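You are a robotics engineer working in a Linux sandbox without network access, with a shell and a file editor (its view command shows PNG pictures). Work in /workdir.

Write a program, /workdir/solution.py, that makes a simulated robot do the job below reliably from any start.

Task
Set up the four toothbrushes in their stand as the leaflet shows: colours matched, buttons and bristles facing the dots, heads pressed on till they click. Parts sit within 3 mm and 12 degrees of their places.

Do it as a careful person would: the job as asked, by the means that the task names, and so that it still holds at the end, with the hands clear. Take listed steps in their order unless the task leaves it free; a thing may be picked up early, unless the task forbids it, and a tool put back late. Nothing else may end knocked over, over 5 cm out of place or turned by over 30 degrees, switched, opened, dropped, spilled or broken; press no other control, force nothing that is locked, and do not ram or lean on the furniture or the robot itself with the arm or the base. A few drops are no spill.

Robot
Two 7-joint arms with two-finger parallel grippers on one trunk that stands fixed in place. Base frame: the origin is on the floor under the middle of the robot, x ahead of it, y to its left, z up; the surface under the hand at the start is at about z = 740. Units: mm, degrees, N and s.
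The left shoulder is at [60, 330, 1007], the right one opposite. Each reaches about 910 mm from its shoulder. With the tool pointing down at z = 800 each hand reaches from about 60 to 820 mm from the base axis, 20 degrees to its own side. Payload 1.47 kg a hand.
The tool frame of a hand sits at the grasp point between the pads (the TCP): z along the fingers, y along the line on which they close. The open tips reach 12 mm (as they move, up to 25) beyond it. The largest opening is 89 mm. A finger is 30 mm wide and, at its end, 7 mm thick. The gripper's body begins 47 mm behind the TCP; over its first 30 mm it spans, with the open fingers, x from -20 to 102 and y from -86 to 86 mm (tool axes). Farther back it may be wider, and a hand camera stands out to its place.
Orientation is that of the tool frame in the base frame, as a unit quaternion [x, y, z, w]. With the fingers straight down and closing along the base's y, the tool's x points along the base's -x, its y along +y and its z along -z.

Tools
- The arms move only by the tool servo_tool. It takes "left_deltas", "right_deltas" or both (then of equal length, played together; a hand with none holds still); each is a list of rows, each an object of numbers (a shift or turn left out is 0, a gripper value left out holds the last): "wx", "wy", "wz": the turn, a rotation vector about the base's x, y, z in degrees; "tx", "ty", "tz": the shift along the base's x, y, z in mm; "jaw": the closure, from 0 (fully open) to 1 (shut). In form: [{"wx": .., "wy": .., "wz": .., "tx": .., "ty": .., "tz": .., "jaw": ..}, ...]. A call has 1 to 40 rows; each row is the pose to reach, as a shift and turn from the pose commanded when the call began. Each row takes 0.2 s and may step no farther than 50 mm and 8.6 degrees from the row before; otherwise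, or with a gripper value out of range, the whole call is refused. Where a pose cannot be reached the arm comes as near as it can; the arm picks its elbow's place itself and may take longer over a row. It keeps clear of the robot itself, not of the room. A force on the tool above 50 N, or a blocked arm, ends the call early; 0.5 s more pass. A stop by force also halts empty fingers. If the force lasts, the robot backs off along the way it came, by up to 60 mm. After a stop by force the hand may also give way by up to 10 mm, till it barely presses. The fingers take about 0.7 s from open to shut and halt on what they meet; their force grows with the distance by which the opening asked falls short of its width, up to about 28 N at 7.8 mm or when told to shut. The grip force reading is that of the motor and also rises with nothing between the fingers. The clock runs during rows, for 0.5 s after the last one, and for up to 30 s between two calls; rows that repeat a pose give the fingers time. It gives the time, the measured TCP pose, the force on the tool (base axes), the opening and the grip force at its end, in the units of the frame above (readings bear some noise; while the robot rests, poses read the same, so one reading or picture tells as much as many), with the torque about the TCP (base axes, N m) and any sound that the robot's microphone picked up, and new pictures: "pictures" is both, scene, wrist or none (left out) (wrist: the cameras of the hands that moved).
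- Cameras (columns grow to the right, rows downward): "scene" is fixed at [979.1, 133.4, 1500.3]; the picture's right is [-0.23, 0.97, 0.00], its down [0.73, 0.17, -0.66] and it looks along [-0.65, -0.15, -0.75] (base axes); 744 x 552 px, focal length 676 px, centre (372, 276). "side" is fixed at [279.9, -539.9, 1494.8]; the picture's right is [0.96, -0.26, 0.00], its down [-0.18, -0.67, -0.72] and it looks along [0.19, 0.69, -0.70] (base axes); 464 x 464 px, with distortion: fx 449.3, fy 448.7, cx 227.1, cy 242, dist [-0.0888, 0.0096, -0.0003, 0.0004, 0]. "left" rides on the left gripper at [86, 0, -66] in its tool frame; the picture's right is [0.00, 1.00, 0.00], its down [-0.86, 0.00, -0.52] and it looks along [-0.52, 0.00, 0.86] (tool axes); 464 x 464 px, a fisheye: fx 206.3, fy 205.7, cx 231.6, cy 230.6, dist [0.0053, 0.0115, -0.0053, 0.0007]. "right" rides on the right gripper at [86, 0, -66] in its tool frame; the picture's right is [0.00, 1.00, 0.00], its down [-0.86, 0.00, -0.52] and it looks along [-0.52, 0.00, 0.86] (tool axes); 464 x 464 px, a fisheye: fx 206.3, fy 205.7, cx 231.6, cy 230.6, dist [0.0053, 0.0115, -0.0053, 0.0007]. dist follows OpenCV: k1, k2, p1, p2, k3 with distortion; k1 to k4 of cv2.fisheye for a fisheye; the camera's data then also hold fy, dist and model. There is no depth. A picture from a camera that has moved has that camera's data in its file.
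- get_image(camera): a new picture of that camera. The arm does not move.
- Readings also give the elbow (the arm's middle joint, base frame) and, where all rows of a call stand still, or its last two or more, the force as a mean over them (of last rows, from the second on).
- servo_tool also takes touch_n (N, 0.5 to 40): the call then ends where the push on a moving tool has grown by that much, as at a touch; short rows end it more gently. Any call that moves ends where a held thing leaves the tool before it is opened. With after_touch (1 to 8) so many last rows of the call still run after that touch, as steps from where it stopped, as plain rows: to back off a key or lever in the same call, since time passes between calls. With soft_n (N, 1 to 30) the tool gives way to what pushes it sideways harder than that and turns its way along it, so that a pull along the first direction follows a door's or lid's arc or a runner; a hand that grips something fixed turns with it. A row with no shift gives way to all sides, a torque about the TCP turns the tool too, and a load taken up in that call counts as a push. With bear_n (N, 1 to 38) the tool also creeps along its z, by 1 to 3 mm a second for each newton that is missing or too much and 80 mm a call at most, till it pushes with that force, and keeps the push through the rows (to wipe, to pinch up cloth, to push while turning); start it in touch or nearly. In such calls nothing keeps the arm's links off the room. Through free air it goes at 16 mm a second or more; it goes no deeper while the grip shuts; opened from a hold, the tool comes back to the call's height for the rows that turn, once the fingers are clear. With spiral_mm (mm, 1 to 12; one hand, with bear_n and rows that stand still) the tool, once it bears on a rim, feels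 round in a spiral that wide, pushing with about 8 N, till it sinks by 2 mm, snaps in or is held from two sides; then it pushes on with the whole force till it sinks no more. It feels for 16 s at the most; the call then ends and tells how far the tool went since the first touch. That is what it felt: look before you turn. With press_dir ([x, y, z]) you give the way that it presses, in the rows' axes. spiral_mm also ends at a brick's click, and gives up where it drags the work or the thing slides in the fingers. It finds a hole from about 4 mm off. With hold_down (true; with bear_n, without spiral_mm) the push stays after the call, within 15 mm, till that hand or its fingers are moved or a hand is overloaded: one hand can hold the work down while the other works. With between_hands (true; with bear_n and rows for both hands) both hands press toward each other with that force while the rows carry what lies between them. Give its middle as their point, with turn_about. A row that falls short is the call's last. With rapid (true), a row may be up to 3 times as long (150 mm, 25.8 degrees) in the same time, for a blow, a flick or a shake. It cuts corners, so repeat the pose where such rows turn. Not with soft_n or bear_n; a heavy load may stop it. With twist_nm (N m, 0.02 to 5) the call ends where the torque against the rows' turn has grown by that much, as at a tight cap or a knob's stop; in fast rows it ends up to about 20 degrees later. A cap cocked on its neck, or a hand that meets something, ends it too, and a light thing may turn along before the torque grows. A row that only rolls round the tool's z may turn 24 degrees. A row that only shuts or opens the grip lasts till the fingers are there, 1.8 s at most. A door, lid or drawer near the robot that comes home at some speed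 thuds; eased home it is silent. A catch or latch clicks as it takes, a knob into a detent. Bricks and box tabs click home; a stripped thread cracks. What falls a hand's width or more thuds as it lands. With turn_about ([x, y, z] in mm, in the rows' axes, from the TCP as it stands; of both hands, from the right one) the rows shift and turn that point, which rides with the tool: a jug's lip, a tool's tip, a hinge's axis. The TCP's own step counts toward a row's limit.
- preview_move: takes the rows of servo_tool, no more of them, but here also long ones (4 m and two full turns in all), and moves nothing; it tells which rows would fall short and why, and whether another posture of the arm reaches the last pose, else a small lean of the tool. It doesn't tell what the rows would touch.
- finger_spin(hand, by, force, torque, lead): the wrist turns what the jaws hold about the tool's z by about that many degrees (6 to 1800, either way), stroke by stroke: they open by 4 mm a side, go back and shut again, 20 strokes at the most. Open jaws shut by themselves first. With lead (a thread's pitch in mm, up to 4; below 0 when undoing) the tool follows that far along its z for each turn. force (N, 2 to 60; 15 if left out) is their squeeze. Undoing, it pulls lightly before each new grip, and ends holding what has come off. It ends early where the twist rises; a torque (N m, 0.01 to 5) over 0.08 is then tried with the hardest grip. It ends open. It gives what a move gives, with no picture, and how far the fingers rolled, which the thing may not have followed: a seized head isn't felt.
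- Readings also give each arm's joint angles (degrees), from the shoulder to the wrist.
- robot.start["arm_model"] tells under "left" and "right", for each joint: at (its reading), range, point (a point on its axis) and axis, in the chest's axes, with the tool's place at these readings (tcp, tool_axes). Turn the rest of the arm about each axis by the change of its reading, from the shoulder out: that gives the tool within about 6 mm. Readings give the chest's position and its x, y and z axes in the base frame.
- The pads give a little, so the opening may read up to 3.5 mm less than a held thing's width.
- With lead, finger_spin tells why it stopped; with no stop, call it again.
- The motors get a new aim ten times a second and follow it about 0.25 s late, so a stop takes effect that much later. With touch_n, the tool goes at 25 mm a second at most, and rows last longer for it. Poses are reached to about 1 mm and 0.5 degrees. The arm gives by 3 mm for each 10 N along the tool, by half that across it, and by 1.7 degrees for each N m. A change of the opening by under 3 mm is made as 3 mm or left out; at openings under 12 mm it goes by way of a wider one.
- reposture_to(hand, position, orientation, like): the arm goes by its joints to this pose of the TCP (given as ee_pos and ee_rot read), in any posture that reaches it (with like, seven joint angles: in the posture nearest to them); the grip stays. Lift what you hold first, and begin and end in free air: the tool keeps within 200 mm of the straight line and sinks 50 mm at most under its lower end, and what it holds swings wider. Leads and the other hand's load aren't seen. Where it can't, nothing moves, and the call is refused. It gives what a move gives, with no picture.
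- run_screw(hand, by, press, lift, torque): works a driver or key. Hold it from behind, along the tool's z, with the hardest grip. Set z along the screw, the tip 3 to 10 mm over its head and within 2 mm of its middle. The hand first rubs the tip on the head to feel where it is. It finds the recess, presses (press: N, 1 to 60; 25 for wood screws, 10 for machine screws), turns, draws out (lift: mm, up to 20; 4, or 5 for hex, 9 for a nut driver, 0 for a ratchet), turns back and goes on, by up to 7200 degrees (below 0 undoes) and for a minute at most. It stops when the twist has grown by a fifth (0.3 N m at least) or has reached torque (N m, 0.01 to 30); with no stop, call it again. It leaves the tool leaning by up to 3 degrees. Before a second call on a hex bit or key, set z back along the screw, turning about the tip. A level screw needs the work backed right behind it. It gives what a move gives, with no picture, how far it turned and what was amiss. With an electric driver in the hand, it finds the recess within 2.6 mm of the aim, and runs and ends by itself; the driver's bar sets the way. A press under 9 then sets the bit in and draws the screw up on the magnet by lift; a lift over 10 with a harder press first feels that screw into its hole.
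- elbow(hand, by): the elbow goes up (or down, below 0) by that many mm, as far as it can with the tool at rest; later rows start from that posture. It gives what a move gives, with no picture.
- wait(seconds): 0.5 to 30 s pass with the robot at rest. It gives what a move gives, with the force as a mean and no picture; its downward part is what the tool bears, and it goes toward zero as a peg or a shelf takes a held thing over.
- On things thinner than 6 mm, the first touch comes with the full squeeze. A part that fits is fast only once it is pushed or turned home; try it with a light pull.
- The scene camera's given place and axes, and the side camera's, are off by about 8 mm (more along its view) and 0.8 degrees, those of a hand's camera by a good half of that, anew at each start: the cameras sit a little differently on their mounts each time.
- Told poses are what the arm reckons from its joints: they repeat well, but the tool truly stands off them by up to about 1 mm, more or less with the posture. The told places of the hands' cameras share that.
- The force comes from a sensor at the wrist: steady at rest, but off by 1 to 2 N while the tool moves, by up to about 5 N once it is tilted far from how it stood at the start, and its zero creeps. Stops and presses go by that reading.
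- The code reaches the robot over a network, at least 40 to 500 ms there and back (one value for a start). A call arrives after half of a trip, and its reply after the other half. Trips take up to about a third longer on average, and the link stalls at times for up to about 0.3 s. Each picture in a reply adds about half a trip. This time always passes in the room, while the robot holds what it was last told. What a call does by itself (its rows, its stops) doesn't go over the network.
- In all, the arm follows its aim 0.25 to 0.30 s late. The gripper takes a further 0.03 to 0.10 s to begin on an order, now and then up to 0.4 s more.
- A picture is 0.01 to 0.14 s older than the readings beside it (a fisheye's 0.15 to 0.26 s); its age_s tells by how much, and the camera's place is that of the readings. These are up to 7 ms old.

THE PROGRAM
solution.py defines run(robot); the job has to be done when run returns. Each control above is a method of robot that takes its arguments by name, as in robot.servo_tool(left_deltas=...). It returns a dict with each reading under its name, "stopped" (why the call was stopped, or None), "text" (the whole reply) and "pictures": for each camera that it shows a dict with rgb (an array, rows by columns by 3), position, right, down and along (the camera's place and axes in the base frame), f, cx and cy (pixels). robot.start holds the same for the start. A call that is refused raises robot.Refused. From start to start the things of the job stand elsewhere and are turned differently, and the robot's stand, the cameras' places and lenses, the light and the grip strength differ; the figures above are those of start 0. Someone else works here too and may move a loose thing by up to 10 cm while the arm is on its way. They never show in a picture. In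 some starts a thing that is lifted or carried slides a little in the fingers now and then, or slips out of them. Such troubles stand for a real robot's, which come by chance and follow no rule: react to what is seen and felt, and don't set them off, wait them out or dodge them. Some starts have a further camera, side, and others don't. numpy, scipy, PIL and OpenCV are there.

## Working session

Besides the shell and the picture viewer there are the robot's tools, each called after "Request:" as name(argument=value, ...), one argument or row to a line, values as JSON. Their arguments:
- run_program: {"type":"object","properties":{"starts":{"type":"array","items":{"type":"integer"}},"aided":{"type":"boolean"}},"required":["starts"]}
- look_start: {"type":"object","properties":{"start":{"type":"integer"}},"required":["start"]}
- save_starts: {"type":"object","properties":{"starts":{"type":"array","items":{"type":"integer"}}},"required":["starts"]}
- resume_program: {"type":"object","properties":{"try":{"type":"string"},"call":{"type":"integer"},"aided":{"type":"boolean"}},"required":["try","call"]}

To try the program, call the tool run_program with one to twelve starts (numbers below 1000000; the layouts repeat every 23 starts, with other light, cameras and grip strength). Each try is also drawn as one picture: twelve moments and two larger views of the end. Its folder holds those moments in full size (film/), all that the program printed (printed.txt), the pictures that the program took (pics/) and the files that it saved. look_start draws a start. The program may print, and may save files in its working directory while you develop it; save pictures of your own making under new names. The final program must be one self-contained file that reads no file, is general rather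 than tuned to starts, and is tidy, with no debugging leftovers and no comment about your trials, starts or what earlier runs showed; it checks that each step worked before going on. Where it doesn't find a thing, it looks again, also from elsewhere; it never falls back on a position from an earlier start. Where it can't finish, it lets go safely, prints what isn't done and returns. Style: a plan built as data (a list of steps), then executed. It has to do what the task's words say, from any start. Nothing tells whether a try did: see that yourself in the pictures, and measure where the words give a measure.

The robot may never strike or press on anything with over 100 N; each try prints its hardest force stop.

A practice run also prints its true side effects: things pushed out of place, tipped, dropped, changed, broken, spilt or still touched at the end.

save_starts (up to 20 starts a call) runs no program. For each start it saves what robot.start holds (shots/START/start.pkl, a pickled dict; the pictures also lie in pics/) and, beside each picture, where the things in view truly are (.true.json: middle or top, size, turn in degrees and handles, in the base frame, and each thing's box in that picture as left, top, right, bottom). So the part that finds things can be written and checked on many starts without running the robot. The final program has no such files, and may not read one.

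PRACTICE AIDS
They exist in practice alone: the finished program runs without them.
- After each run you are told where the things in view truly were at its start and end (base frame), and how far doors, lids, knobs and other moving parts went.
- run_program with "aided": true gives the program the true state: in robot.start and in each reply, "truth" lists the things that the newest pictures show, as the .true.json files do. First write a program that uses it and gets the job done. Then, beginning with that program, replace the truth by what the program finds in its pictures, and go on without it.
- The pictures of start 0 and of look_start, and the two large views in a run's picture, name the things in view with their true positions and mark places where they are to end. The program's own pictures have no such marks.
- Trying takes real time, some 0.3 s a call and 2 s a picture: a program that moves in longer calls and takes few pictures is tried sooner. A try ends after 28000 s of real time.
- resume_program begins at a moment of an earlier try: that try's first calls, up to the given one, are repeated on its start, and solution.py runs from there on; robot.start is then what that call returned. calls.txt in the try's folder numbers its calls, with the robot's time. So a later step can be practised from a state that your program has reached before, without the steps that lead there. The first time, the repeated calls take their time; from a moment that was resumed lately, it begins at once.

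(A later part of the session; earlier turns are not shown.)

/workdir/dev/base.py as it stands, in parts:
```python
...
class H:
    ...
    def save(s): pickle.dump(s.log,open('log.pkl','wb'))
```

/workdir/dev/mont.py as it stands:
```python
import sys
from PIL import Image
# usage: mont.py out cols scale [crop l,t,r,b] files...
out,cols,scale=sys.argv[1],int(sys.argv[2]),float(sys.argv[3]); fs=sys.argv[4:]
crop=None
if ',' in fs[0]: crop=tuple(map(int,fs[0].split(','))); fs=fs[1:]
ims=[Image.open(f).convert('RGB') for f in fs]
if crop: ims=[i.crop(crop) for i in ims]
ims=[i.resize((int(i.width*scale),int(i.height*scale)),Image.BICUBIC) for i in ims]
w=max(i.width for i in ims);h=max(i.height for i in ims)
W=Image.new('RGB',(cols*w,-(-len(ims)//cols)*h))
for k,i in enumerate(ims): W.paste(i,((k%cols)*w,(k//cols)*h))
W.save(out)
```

View /workdir/v/a.png

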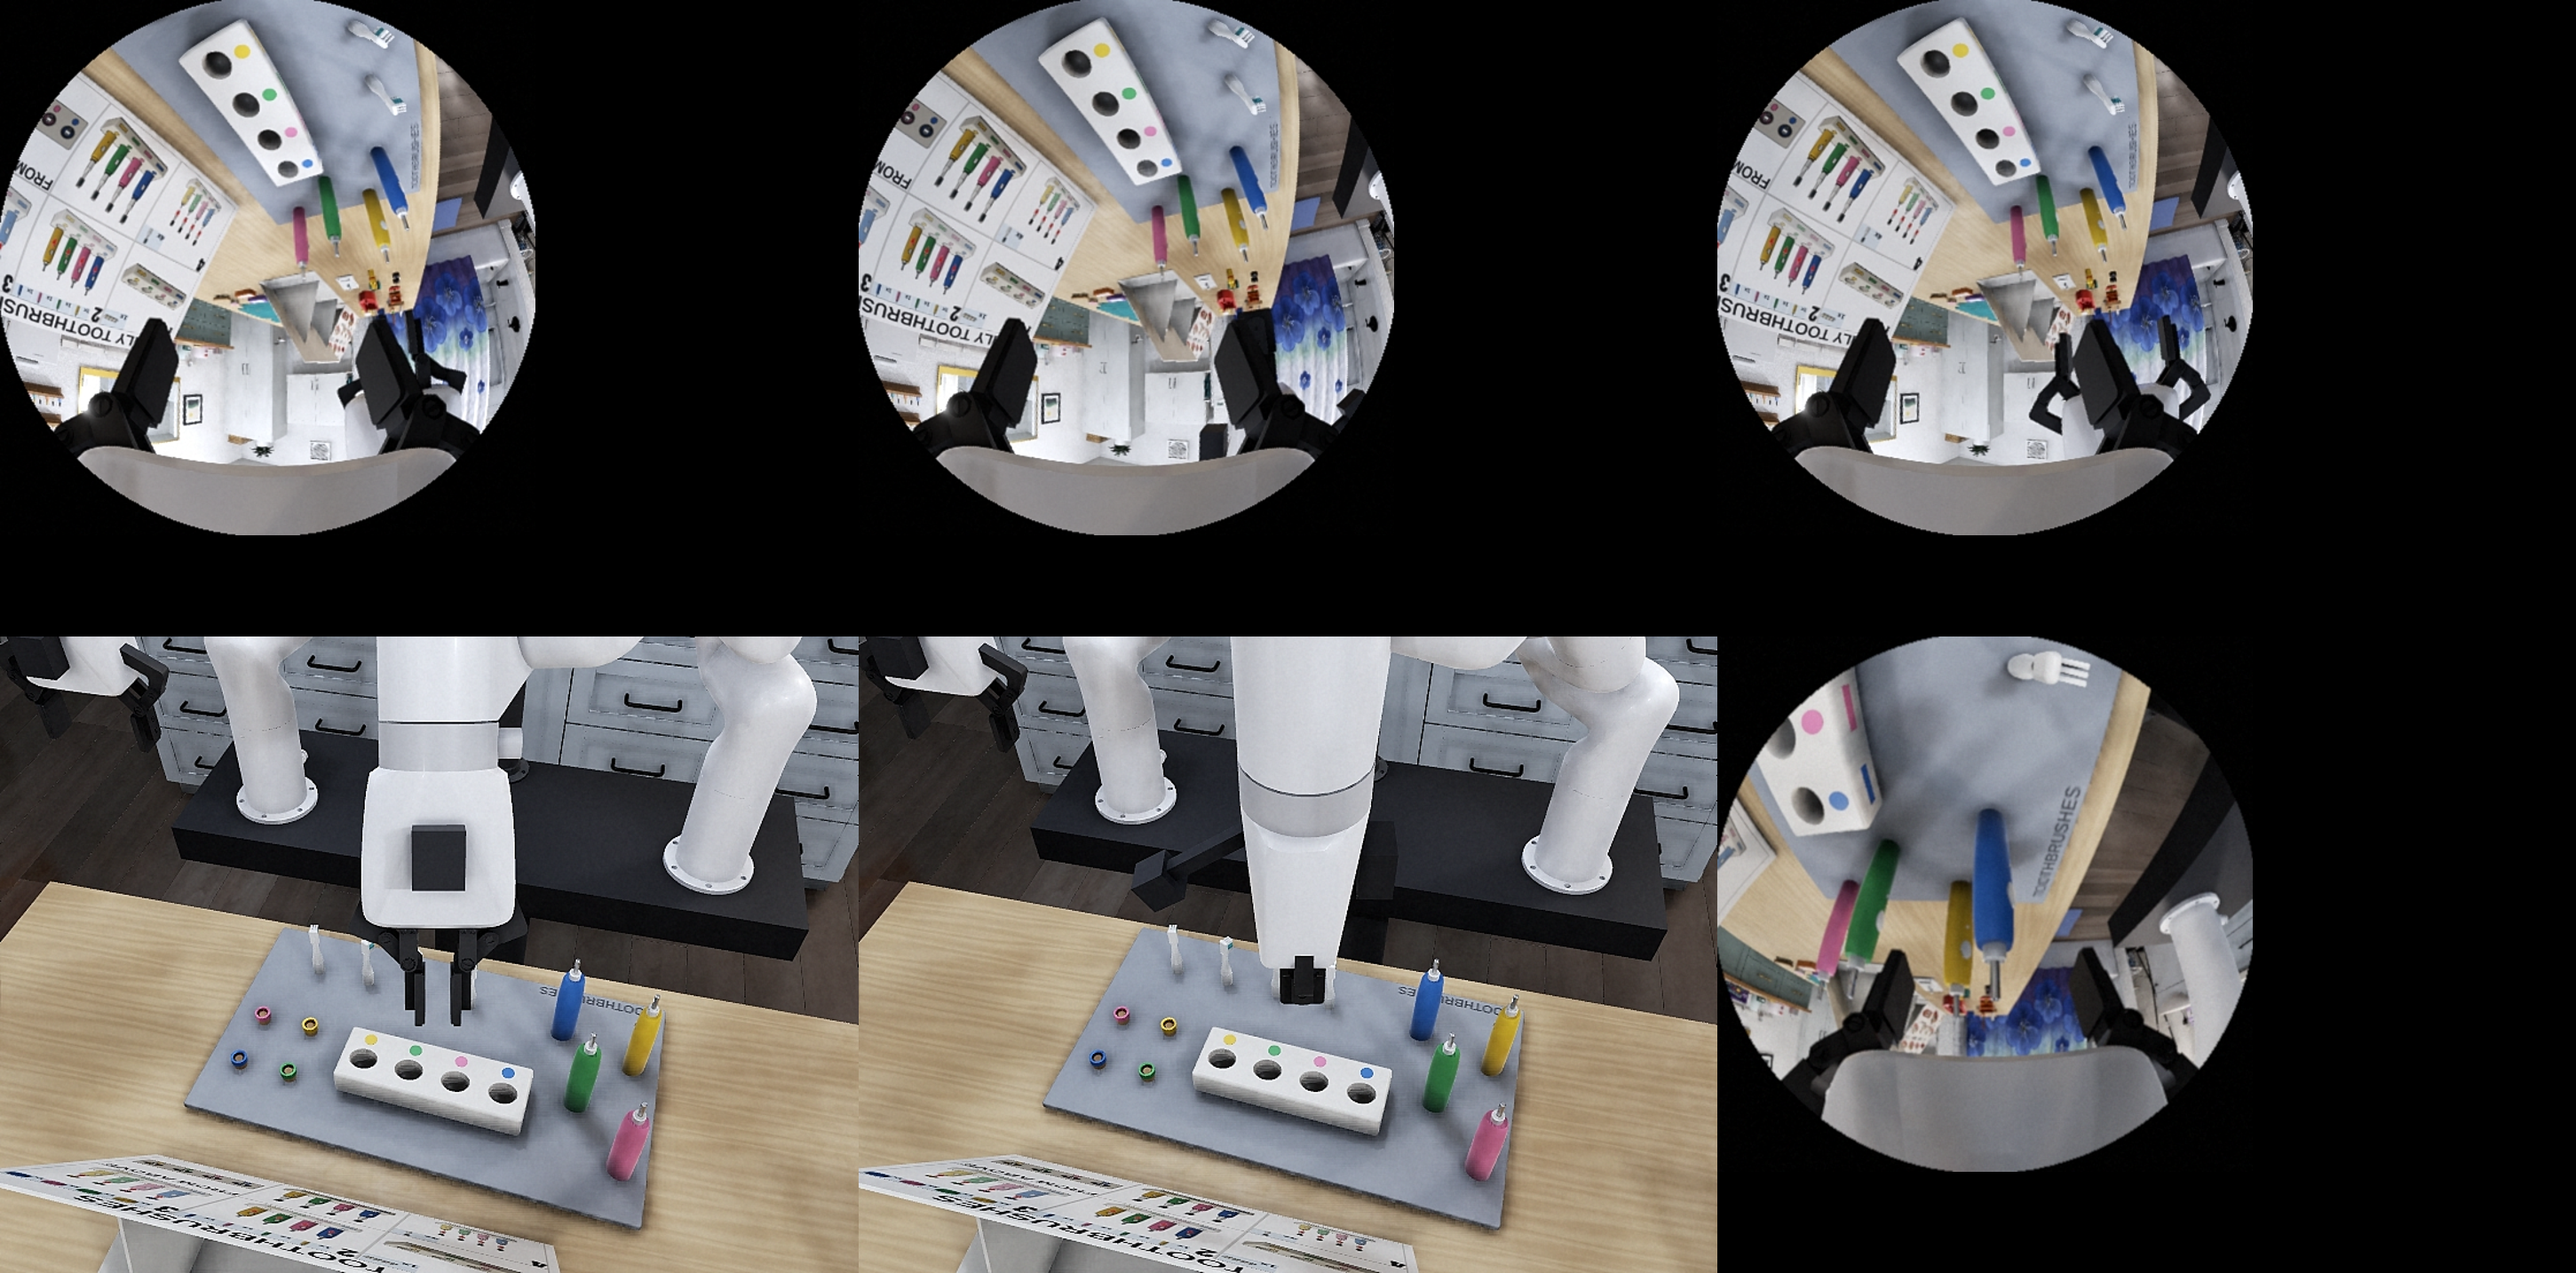

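```bash
cd /workdir
cat > dev/t1.py <<'EOF'
import pickle,numpy as np
from scipy.spatial.transform import Rotation as Rot
np.set_printoptions(precision=4,suppress=True,linewidth=200)
def rel(o,h):
    p=o['pictures'][h]; R=Rot.from_quat(o[h+'_ee_rot']).as_matrix()
    C=np.c_[p['right'],p['down'],p['along']]
    return R.T@(p['position']-o[h+'_ee_pos']), Rot.from_matrix(R.T@C).as_rotvec(degrees=True)
L=pickle.load(open('runs/004_start0/log.pkl','rb'))
for h in('left','right'):
    a=np.array([np.r_[rel(o,h)] for t,o in L if h in o.get('pictures',{})]); print(h,a.mean(0),a.std(0))
for h in('left','right'):
    a=np.array([np.r_[rel(pickle.load(open(f'shots/{s}/start.pkl','rb')),h)] for s in range(23)]); print(h,a.mean(0),a.std(0))
for s in range(6):
    p=pickle.load(open(f'shots/{s}/start.pkl','rb'))['pictures']['left']; print({k:p[k] for k in('f','fy','cx','cy','dist','age_s')})
EOF
python3 dev/t1.py
python3 - <<'EOF'
from PIL import Image
W=Image.new('RGB',(6*300,4*200))
for k in range(24):
    s=k//2; h=('left','right')[k%2]
    W.paste(Image.open(f'/workdir/shots/{s}/pics/000_{h}.png').crop((0,155,464,464)).resize((300,200)),((k%6)*300,(k//6)*200))
W.save('/workdir/v/a.png')
EOF
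```

```text
left [ 86.4814  -0.3112 -65.3822 -24.404  -24.3966  87.4811] [0.3895 0.2434 0.2671 0.0743 0.0427 0.0403]
right [ 86.5081  -0.2841 -66.349  -24.4508 -24.4119  87.5062] [0.8023 0.6158 0.3765 0.0511 0.0673 0.063 ]
left [ 86.4626   0.072  -65.6684 -24.3862 -24.3873  87.5875] [0.4833 0.3804 0.1571 0.0665 0.0729 0.0542]
right [ 86.4626   0.1129 -66.2017 -24.398  -24.3953  87.5774] [0.8881 0.7719 0.1952 0.0715 0.0784 0.0591]
{'f': 206.3, 'fy': 205.7, 'cx': 231.6, 'cy': 230.6, 'dist': array([ 0.0053,  0.0115, -0.0053,  0.0007]), 'age_s': 0.199}
{'f': 206.3, 'fy': 205.7, 'cx': 231.6, 'cy': 230.6, 'dist': array([ 0.0053,  0.0115, -0.0053,  0.0007]), 'age_s': 0.205}
{'f': 206.3, 'fy': 205.7, 'cx': 231.6, 'cy': 230.6, 'dist': array([ 0.0053,  0.0115, -0.0053,  0.0007]), 'age_s': 0.208}
{'f': 206.3, 'fy': 205.7, 'cx': 231.6, 'cy': 230.6, 'dist': array([ 0.0053,  0.0115, -0.0053,  0.0007]), 'age_s': 0.188}
{'f': 206.3, 'fy': 205.7, 'cx': 231.6, 'cy': 230.6, 'dist': array([ 0.0053,  0.0115, -0.0053,  0.0007]), 'age_s': 0.216}
{'f': 206.3, 'fy': 205.7, 'cx': 231.6, 'cy': 230.6, 'dist': array([ 0.0053,  0.0115, -0.0053,  0.0007]), 'age_s': 0.217}
```

View /workdir/v/a.png

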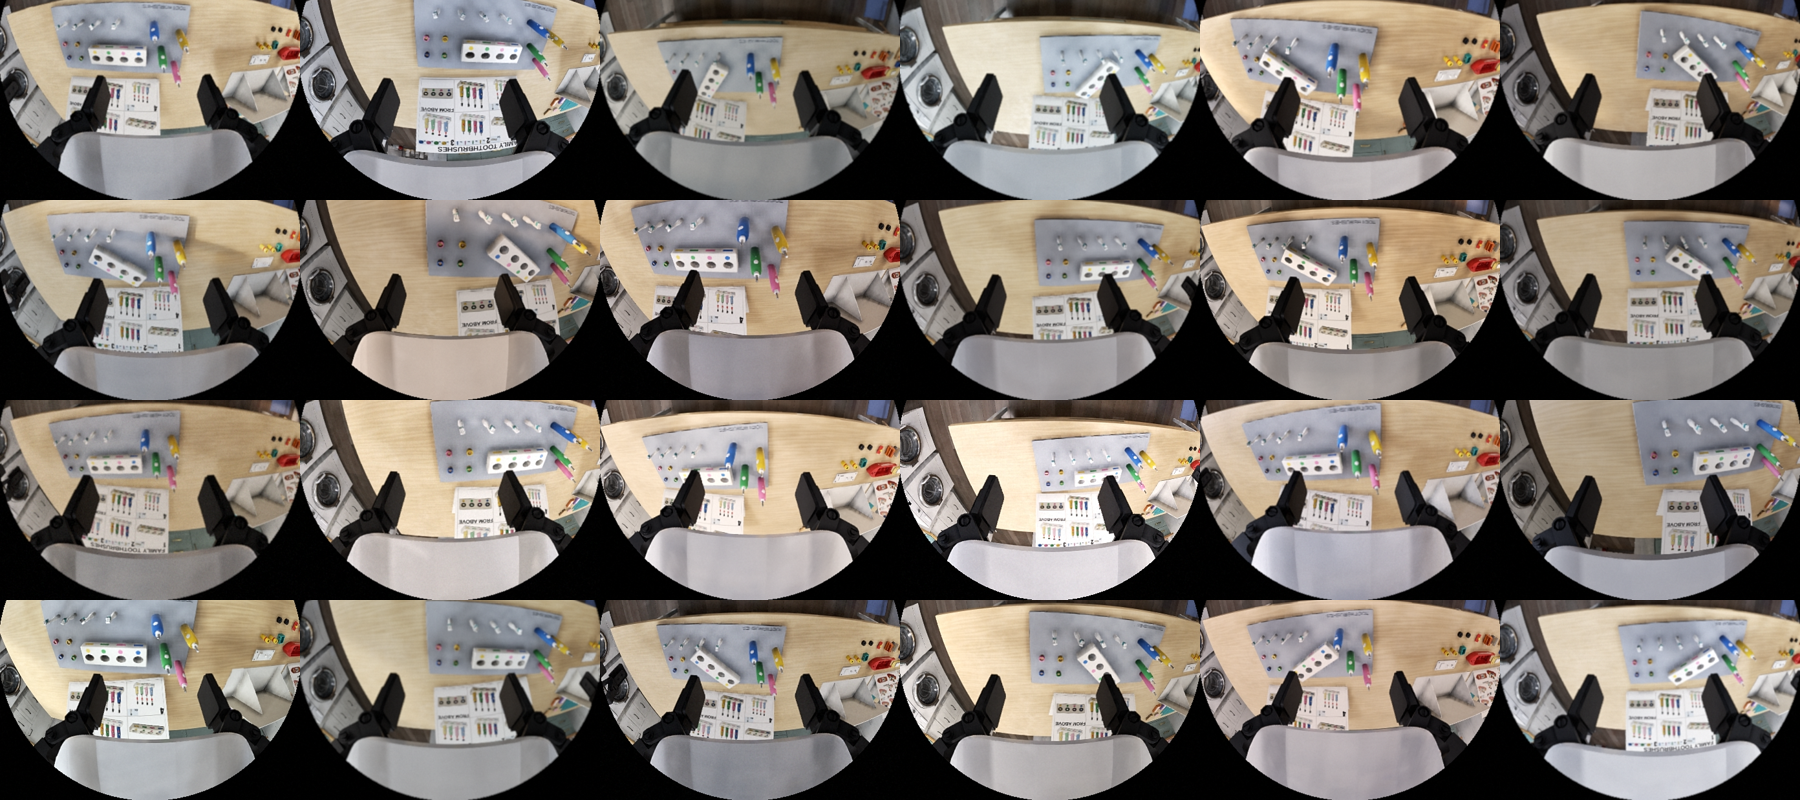

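```bash
cd /workdir; cat > dev/t1.py <<'EOF'
import pickle,numpy as np
from scipy.spatial.transform import Rotation as Rot
np.set_printoptions(precision=2,suppress=True,linewidth=200)
M=np.array([[0,-.8554,-.518],[1,0,0],[0,-.518,.8554]])
def rel(o,h):
    p=o['pictures'][h]; R=Rot.from_quat(o[h+'_ee_rot']).as_matrix()
    C=np.c_[p['right'],p['down'],p['along']]; Rc=C@M.T
    return p['position']-o[h+'_ee_pos']-Rc@[86.46,0,-65.9], Rot.from_matrix(Rc@R.T).as_rotvec(degrees=True),o[h+'_ee_pos']
L=pickle.load(open('runs/004_start0/log.pkl','rb'))+pickle.load(open('runs/003_start0/log.pkl','rb'))
for h in('left','right'):
    for t,o in L:
        if h in o.get('pictures',{}): print(h,np.r_[rel(o,h)])
for h in('left','right'):
  for s in range(6):
    print(h,s,np.r_[rel(pickle.load(open(f'shots/{s}/start.pkl','rb')),h)])
EOF
python3 dev/t1.py
```

```text
left [  0.3   -0.22  -0.28  -0.04   0.05   0.03 516.4   59.4  933.5 ]
left [  0.41  -0.28  -0.74  -0.04   0.03   0.11 540.6   91.2  934.1 ]
left [  0.3   -0.45  -0.57  -0.02  -0.06   0.01 540.1   66.2  933.7 ]
left [  0.38  -0.53  -0.74  -0.01  -0.05   0.06 539.1   80.8  933.6 ]
left [  0.42  -0.28  -0.85   0.01  -0.12   0.05 534.3   40.1  934.1 ]
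left [  0.3   -0.13  -0.72  -0.08  -0.16   0.13 540.    66.2  933.9 ]
left [  0.56  -0.23  -0.54   0.02  -0.08   0.14 503.7   59.5  967.1 ]
left [  0.73  -0.27  -0.48   0.09   0.04   0.11 484.7   87.9  934.  ]
left [  0.08  -0.39  -0.42  -0.05  -0.02   0.15 417.6  156.2  894.  ]
left [  0.37  -0.22  -0.23  -0.14  -0.08   0.05 417.5  165.7  876.2 ]
left [  0.29  -0.46  -1.02  -0.1   -0.05   0.13 417.1  156.7  914.1 ]
left [  0.51  -0.18  -0.52  -0.09   0.03   0.08 478.   223.   914.  ]
left [   0.51   -0.29   -0.57   -0.02    0.03    0.1   640.5    60.8  1080.  ]
left [  -0.14   -0.33   -0.71   -0.      0.01    0.12  620.5    60.   1079.9 ]
left [  0.53  -0.28  -0.66  -0.02   0.04   0.   440.1  162.7  888.6 ]
left [  0.52  -0.38  -0.55   0.03  -0.01   0.06 468.4  161.7  895.5 ]
left [  0.56  -0.55  -0.46   0.03   0.06   0.1  446.4  162.1  934.2 ]
left [  0.6   -0.28  -0.89   0.07   0.02   0.12 526.4  190.2  924.4 ]
right [ -0.43  -0.84   0.18   0.02  -0.03   0.05 515.6  -39.9  913.2 ]
right [  -0.15   -0.74    0.21   -0.      0.02    0.04  541.   -150.6   894.6 ]
right [   0.01   -1.09    0.28    0.07   -0.      0.13  560.8  -146.    893.6 ]
right [   0.06   -1.02    0.08   -0.04   -0.17   -0.    539.2  -100.3   894.2 ]
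right [ -0.16  -1.14  -0.02   0.03  -0.08   0.12 514.1  -80.   894.2 ]
right [  -0.1    -1.01    0.05    0.04   -0.02    0.12  559.9  -145.7   893.6 ]
right [ -0.33  -0.92   0.24   0.04   0.05  -0.   529.9  -99.9  888.4 ]
right [ -0.18  -1.07   0.25  -0.07   0.03   0.18 485.1  -88.   913.6 ]
right [  -0.74   -1.37    0.33    0.01   -0.03    0.09  504.5     4.8  1015.8 ]
right [  -0.63   -1.43    0.33    0.05   -0.06    0.02  504.5     4.3  1015.7 ]
right [  -0.53   -1.13    0.43    0.05   -0.06    0.02  504.4     4.   1015.6 ]
right [ -0.39  -0.95   0.34  -0.     0.04   0.05 415.8  -81.1  833.8 ]
right [ -0.39  -0.82   0.12   0.11   0.09   0.09 437.   -81.1  825.9 ]
right [ -0.28  -0.9    0.37   0.06   0.03   0.02 416.1  -80.7  884.4 ]
right [ -0.29  -1.09   0.35  -0.     0.04   0.05 478.7  -50.   858.8 ]
right [   0.03   -0.85    0.48   -0.04    0.05    0.12  526.2  -156.2   833.8 ]
right [  -0.21   -1.12    0.54    0.03   -0.03    0.06  585.8  -156.2   793.5 ]
right [ -0.12  -0.92   0.25   0.01   0.01   0.08 555.8  -19.4  864.1 ]
right [ -0.25  -1.14   0.48  -0.02   0.01   0.13 566.5   10.2  823.6 ]
right [  -0.59   -0.63    0.54    0.02   -0.04    0.09  668.2  -100.3   994.9 ]
left 0 [   0.75   -0.05   -0.51    0.04    0.      0.04  359.5   154.6  1086.3 ]
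left 1 [  -0.19   -0.55   -0.58   -0.03    0.16    0.06  376.4   109.3  1090.7 ]
left 2 [   0.62    0.14   -0.29   -0.02    0.01    0.03  431.2   168.1  1025.2 ]
left 3 [  -0.58    0.5    -0.35   -0.      0.15   -0.05  410.2   214.2  1068.8 ]
left 4 [   0.52    0.34   -0.29    0.11    0.12    0.07  453.7    91.2  1015.7 ]
left 5 [  -0.48    0.35   -0.19   -0.05    0.09   -0.02  399.2   235.2  1079.4 ]
right 0 [  -0.14   -0.82    0.21    0.05   -0.      0.04  374.6  -111.3  1082.8 ]
right 1 [  -0.98   -0.26    0.     -0.04    0.13    0.06  399.8  -232.7  1080.  ]
right 2 [   0.45   -1.16    0.49   -0.04    0.      0.06  404.9  -223.6  1082.  ]
right 3 [   0.17    1.12    0.05    0.1     0.05   -0.05  481.1  -114.9  1002.7 ]
right 4 [   0.91   -0.73    0.14    0.11    0.15    0.03  381.8  -261.8  1059.8 ]
right 5 [   0.31    0.79    0.24   -0.05    0.04   -0.03  382.    -85.8  1108.2 ]
```

```bash
cd /workdir; cat > dev/cam0.py <<'EOF'
import pickle,numpy as np,cv2
from scipy.spatial.transform import Rotation as Rot
from scipy.optimize import least_squares
np.set_printoptions(precision=2,suppress=True,linewidth=200)
M=np.array([[0,-.8554,-.518],[1,0,0],[0,-.518,.8554]]); MP=np.array([86.46,0,-65.9])
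def orth(A):
    u,s,v=np.linalg.svd(A); return u@v
M=orth(M)
class V:
    def __init__(s,o,h,cal=np.zeros(6)):
        p=s.p=o['pictures'][h]; s.rgb=p['rgb']; s.h=h; s.o=o
        s.Rt=orth(np.c_[p['right'],p['down'],p['along']])@M.T
        s.tc=p['position']-s.Rt@MP; s.te=np.array(o[h+'_ee_pos']); s.set(cal)
    def set(s,cal,ee=False):
        s.c=(s.te if ee else s.tc)+s.Rt@(MP+cal[:3]); s.R=s.Rt@Rot.from_rotvec(cal[3:6],degrees=True).as_matrix()@M
    def proj(s,X):
        q=(np.asarray(X,float)-s.c)@s.R; r=np.hypot(q[...,0],q[...,1])+1e-9; t=np.arctan2(r,q[...,2]); k=s.p['dist']; t2=t*t
        d=t*(1+t2*(k[0]+t2*(k[1]+t2*(k[2]+t2*k[3]))))/r
        return np.stack([s.p['cx']+s.p['f']*d*q[...,0],s.p['cy']+s.p['fy']*d*q[...,1]],-1)
    def ray(s,uv):
        uv=np.asarray(uv,float); x=(uv[...,0]-s.p['cx'])/s.p['f']; y=(uv[...,1]-s.p['cy'])/s.p['fy']; d=np.hypot(x,y)+1e-9; t=d.copy(); k=s.p['dist']
        for _ in range(6): t2=t*t; t=d/(1+t2*(k[0]+t2*(k[1]+t2*(k[2]+t2*k[3]))))
        return np.stack([np.sin(t)*x/d,np.sin(t)*y/d,np.cos(t)],-1)@s.R.T
    def sample(s,X,img=None):
        uv=s.proj(X).astype(np.float32); return cv2.remap((s.rgb if img is None else img).astype(np.float32),uv[...,0],uv[...,1],cv2.INTER_CUBIC)
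def grid(c,u,v,a,b,step):
    A,B=np.meshgrid(np.arange(-a,a+1e-6,step),np.arange(-b,b+1e-6,step)); return np.array(c)+A[...,None]*np.array(u)+B[...,None]*np.array(v)
EOF
cat > dev/t2.py <<'EOF'
import sys; sys.path.insert(0,'dev')
from cam0 import *
L=pickle.load(open('runs/004_start0/log.pkl','rb'))+pickle.load(open('runs/003_start0/log.pkl','rb'))
ya=np.radians(-93); ex=np.array([np.cos(ya),np.sin(ya),0]); ey=np.array([-ex[1],ex[0],0]); c=np.array([525,32,788.])
def blob(v,X,rad):
    for it in range(3):
        G=grid(X,ex,ey,rad,rad,0.25); I=v.sample(G); ch=I.max(-1)-I.min(-1); 
        m=(ch>0.5*np.percentile(ch,97)).astype(np.uint8); n,lab,st,ce=cv2.connectedComponentsWithStats(m)
        if n<2: return None
        k=1+np.argmax(st[1:,4]); w=(lab==k); X=G[w].mean(0); dia=2*np.sqrt(w.sum()/16/np.pi)
    uv=v.proj(X)
    if not 9<dia<16 or np.hypot(*(uv-231))>215: return None
    return uv,dia
cals={}
for h in('right','left'):
    vs=[V(o,h) for t,o in L if h in o.get('pictures',{})]
    P0=np.array([c+ex*x-ey*21 for x in(-72,-24,24,72)])
    cal=np.zeros(6)
    for rnd in range(2):
        obs=[]
        for i,v in enumerate(vs):
            v.set(cal)
            for j in range(4):
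                if np.linalg.norm(P0[j]-v.c)>290 or (v.c[2]-788)/np.linalg.norm(P0[j]-v.c)<.6: continue
                b=blob(v,P0[j],13)
                if b: obs.append((i,j,b[0],b[1]))
        for ee in(True,False):
            def res(x):
                for v in vs: v.set(x[:6],ee)
                return np.concatenate([vs[i].proj(x[6:].reshape(4,3)[j])-uv for i,j,uv,_ in obs])
            r=least_squares(res,np.r_[cal,P0.ravel()],loss='soft_l1',f_scale=.3)
            if rnd: 
                print(h,'ee' if ee else 'cam',len(obs),'med',np.median(np.abs(r.fun)),r.x[:6],'dia',np.median([o[3] for o in obs])); P=r.x[6:].reshape(4,3); print((P-c)@ex,(P-c)@ey,P[:,2], np.sqrt(np.diag(np.linalg.inv(r.jac.T@r.jac)))[:9]*.2)
        cal=r.x[:6]; P0=r.x[6:].reshape(4,3)
    cals[h]=cal
pickle.dump(cals,open('dev/cal0.pkl','wb'))
EOF
python3 dev/t2.py
```

```text
right ee 46 med 0.3308099018503796 [-3.62  0.08  7.6  -0.    0.22 -0.35] dia 13.474262041233821
[-78.28 -26.73  25.28  77.16] [-21.57 -21.15 -20.65 -20.17] [788.96 788.78 788.69 788.41] [0.15 0.21 0.27 0.05 0.05 0.03 0.16 0.44 0.54]
right cam 46 med 0.318718016864878 [-3.62  0.21  7.92  0.09  0.16 -0.36] dia 13.474262041233821
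[-76.95 -25.61  26.38  78.27] [-21.74 -21.27 -20.75 -20.26] [789.18 788.78 788.71 788.58] [0.15 0.22 0.26 0.05 0.05 0.03 0.16 0.45 0.55]
left ee 47 med 0.13994992767686654 [  6.09  -2.   -10.34   0.04   0.4    1.12] dia 12.945661631441084
[-77.29 -25.33  26.63  78.69] [-19.63 -19.73 -19.79 -19.99] [788.76 789.09 789.29 789.29] [0.43 0.4  0.41 0.09 0.1  0.05 0.1  0.09 0.37]
left cam 47 med 0.1378336383329355 [  6.33  -2.55 -10.53  -0.05   0.35   1.07] dia 12.945661631441084
[-76.91 -24.97  26.99  79.06] [-19.15 -19.24 -19.25 -19.43] [788.51 788.65 788.74 788.77] [0.41 0.39 0.43 0.09 0.1  0.05 0.1  0.09 0.37]
```

```bash
cd /workdir; cat >> dev/t2.py <<'EOF'
    R=r.fun.reshape(-1,2)
    for i in sorted(set(o[0] for o in obs)): print('  ',i,vs[i].c,np.array([R[k] for k,o in enumerate(obs) if o[0]==i]).ravel(),np.array([o[3] for o in obs if o[0]==i]))
    base={k:vs[0].p[k] for k in('f','fy','cx','cy')}
    for ee in(True,False):
        def res2(x):
            for v in vs:
                v.set(x[:6],ee); v.p['f']=base['f']+x[18]; v.p['fy']=base['fy']+x[18]; v.p['cx']=base['cx']+x[19]; v.p['cy']=base['cy']+x[20]
            return np.concatenate([vs[i].proj(x[6:18].reshape(4,3)[j])-uv for i,j,uv,_ in obs])
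        r2=least_squares(res2,np.r_[r.x,0,0,0],loss='soft_l1',f_scale=.3); print('intr',ee,np.median(np.abs(r2.fun)),r2.x[:6],r2.x[18:],r2.x[8],(r2.x[6:18].reshape(4,3)-c)@ex)
EOF
python3 dev/t2.py
```

```text
  File "/workdir/dev/t2.py", line 37
    R=r.fun.reshape(-1,2)
IndentationError: unexpected indent
```

```bash
cd /workdir; sed -i "/^pickle.dump/d" dev/t2.py; python3 dev/t2.py
```

```text
right ee 46 med 0.3308099018503796 [-3.62  0.08  7.6  -0.    0.22 -0.35] dia 13.474262041233821
[-78.28 -26.73  25.28  77.16] [-21.57 -21.15 -20.65 -20.17] [788.96 788.78 788.69 788.41] [0.15 0.21 0.27 0.05 0.05 0.03 0.16 0.44 0.54]
right cam 46 med 0.318718016864878 [-3.62  0.21  7.92  0.09  0.16 -0.36] dia 13.474262041233821
[-76.95 -25.61  26.38  78.27] [-21.74 -21.27 -20.75 -20.26] [789.18 788.78 788.71 788.58] [0.15 0.22 0.26 0.05 0.05 0.03 0.16 0.45 0.55]
   0 [432.41 -40.77 971.47] [0.06 1.29 0.28 1.36 0.11 1.42 0.05 1.48] [13.49 13.42 13.32 13.2 ]
   1 [482.69 -92.51 952.97] [-0.49 -0.09 -0.34 -0.08] [13.73 13.55]
   2 [560.91 -64.4  952.07] [-0.32 -0.68 -0.22 -0.8 ] [13.68 13.51]
   3 [597.99 -42.99 952.37] [0.12 0.45 0.19 0.46 0.32 0.41] [13.63 13.46 13.34]
   4 [596.69 -81.22 952.27] [ 0.09 -0.11 -0.02 -0.24  0.15 -0.24  0.2  -0.35] [13.42 13.42 13.24 13.4 ]
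   5 [559.74 -63.82 951.58] [-0.11 -0.78  0.03 -0.93] [13.63 13.51]
   6 [ 434.46 -101.07  923.  ] [-0.32 -0.08 -0.35  0.02 -0.01 -0.12] [13.75 13.77 13.66]
   7 [ 420.88 -100.22  991.31] [-0.46  0.2  -0.36  0.27 -0.36  0.28] [13.39 13.17 13.08]
   8 [ 453.42  -84.27 1016.18] [ 0.43 -0.66  0.41 -0.88  0.39 -1.07] [13.42 13.37 13.33]
   9 [ 453.43  -84.77 1015.99] [ 0.24  0.31 -0.03  0.36 -0.16  0.23] [13.18 13.18 13.3 ]
   10 [ 453.43  -84.77 1015.99] [ 0.24  0.29 -0.03  0.3  -0.19  0.18] [13.32 13.17 13.33]
   13 [332.66 -81.68 942.3 ] [ 0.18 -0.56  0.41 -0.43] [13.24 13.21]
   14 [395.61 -51.34 917.18] [-0.13  0.15 -0.28  0.33 -0.16  0.48] [13.53 13.64 13.52]
   15 [ 443.33 -156.87  892.18] [ 0.43 -0.46] [13.53]
   17 [472.73 -20.17 922.18] [-2.24 -1.45 -2.23 -1.47 -2.19 -1.32 -1.57 -1.12] [13.85 13.91 13.81 13.75]
   18 [483.42   9.32 882.08] [0.45 0.05 0.85 0.12 0.63 0.19 0.26 0.4 ] [13.74 13.85 13.71 13.75]
intr True 0.27065847910077423 [-3.56  0.3   6.2  -0.33 -0.44 -0.45] [1.1 1.5 2.8] 788.3355923969008 [-79.03 -26.93  25.28  77.18]
intr False 0.259855735395746 [-3.6   0.51  6.85 -0.34 -0.45 -0.5 ] [0.86 1.94 2.59] 788.4105571571343 [-77.75 -25.82  26.38  78.26]
left ee 47 med 0.13994992767686654 [  6.09  -2.   -10.34   0.04   0.4    1.12] dia 12.945661631441084
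[-77.29 -25.33  26.63  78.69] [-19.63 -19.73 -19.79 -19.99] [788.76 789.09 789.29 789.29] [0.43 0.4  0.41 0.09 0.1  0.05 0.1  0.09 0.37]
left cam 47 med 0.1378336383329355 [  6.33  -2.55 -10.53  -0.05   0.35   1.07] dia 12.945661631441084
[-76.91 -24.97  26.99  79.06] [-19.15 -19.24 -19.25 -19.43] [788.51 788.65 788.74 788.77] [0.41 0.39 0.43 0.09 0.1  0.05 0.1  0.09 0.37]
   0 [ 423.99   56.44 1009.74] [0.42 0.48 0.6  0.58 0.6  0.68 0.41 0.5 ] [12.76 13.35 12.66 12.98]
   1 [ 477.34   23.54 1009.95] [-0.04 -0.   -0.11 -0.08 -0.02 -0.01 -0.03 -0.19] [12.74 13.48 12.88 13.2 ]
   2 [ 543.27  -26.78 1009.85] [ 0.09 -0.06 -0.06  0.04 -0.15 -0.02 -0.18  0.07] [12.44 13.45 12.95 13.48]
   3 [ 606.64   16.77 1009.76] [ 0.03 -0.03 -0.16  0.03 -0.21 -0.08 -0.5  -0.13] [12.59 13.34 12.91 13.34]
   4 [ 627.18   42.79 1010.05] [0.04 0.37 0.12 0.36 0.15 0.22 0.14 0.26] [12.59 13.2  12.73 12.99]
   5 [ 543.06  -26.61 1009.74] [ 0.04  0.15 -0.05  0.02  0.01  0.15  0.22  0.05] [12.37 13.37 12.83 13.28]
   6 [ 390.84   56.3  1006.41] [-0.66  0.04 -0.4  -0.03 -0.38 -0.13 -0.55 -0.24] [12.62 13.55 12.62 12.95]
   7 [ 416.23   96.95 1031.41] [-0.07 -0.28 -0.04 -0.46 -0.06 -0.37] [12.5  13.13 12.42]
   8 [419.93  63.3  970.35] [-0.21 -0.04 -0.14  0.05 -0.2   0.2 ] [12.98 13.68 13.07]
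   9 [420.55  49.13 906.19] [-0.15  0.06] [13.43]
   10 [419.72  63.47 989.54] [-0.09 -0.18  0.06 -0.22  0.13 -0.17] [12.74 13.57 13.06]
   11 [415.07 155.32 990.14] [ 0.   -0.54  0.13 -0.71  0.13 -0.68] [12.86 13.45 12.92]
   14 [331.51 159.83 938.37] [ 0.23 -0.44] [12.65]
   16 [ 354.4   159.29 1010.46] [ 0.26 -0.11  0.3   0.1 ] [12.23 13.11]
   17 [ 434.4   187.58 1000.15] [ 0.26  0.14  0.13  0.13 -0.05  0.18] [12.77 13.37 12.64]
intr True 0.13831922232765237 [  5.85  -1.08 -13.28   0.    -0.96   0.92] [2.   1.22 6.19] 788.874798461871 [-77.31 -25.36  26.67  78.84]
intr False 0.13347346619737266 [  6.05  -1.25 -13.54  -0.24  -1.25   0.76] [2.05 2.24 7.15] 788.5394790030834 [-76.93 -24.98  27.04  79.26]
```

```bash
cd /workdir; cat > dev/t3.py <<'EOF'
import sys; sys.path.insert(0,'dev')
from cam0 import *
cal=pickle.load(open('dev/cal0.pkl','rb'))
L4=pickle.load(open('runs/004_start0/log.pkl','rb'));L3=pickle.load(open('runs/003_start0/log.pkl','rb'))
def vw(L,tag,k,h): return V([o for t,o in L if t==tag][k],h,cal[h])
def show(v,c,u,w,a,b,sc=8,tick=10):
    I=np.clip(v.sample(grid(c,u,w,a,b,1/sc)),0,255).astype(np.uint8).copy()
    for x in range(-(a//tick)*tick,a+1,tick):
        for y in range(-(b//tick)*tick,b+1,tick): cv2.circle(I,(int((x+a)*sc),int((y+b)*sc)),1 if x and y else 2,(255,0,0),-1)
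    return I
def cat(ims,fn):
    H=max(i.shape[0] for i in ims); cv2.imwrite(fn,np.hstack([np.pad(i,((0,H-i.shape[0]),(0,4),(0,0))) for i in ims])[...,::-1])
if __name__=='__main__':
    ya=np.radians(-93); ex=np.array([np.cos(ya),np.sin(ya),0]); ey=np.array([-ex[1],ex[0],0]); dn=[0,0,-1]
    ims=[show(vw(L3,'handle front low',0,'left'),[417,162,822],[0,-1,0],dn,22,74),
     show(vw(L4,'blue side',0,'left'),[417,162,822],[1,0,0],dn,22,74),
     show(vw(L3,'heads low',0,'right'),[393,-81,792],[0,-1,0],dn,18,44,12),
     show(vw(L3,'heads top',0,'right'),[389,-147,792],[1,0,0],dn,18,44,12),
     show(vw(L3,'stand',1,'right'),np.array([525,32,788])+ex*26,ex,-ey,28,40,10),
     show(vw(L3,'rings',1,'right'),[482,-126,768],ex,-ey,12,12,14,5)]
    cat(ims,'v/a.png')
EOF
python3 dev/t3.py
```

```text
(no output)
```

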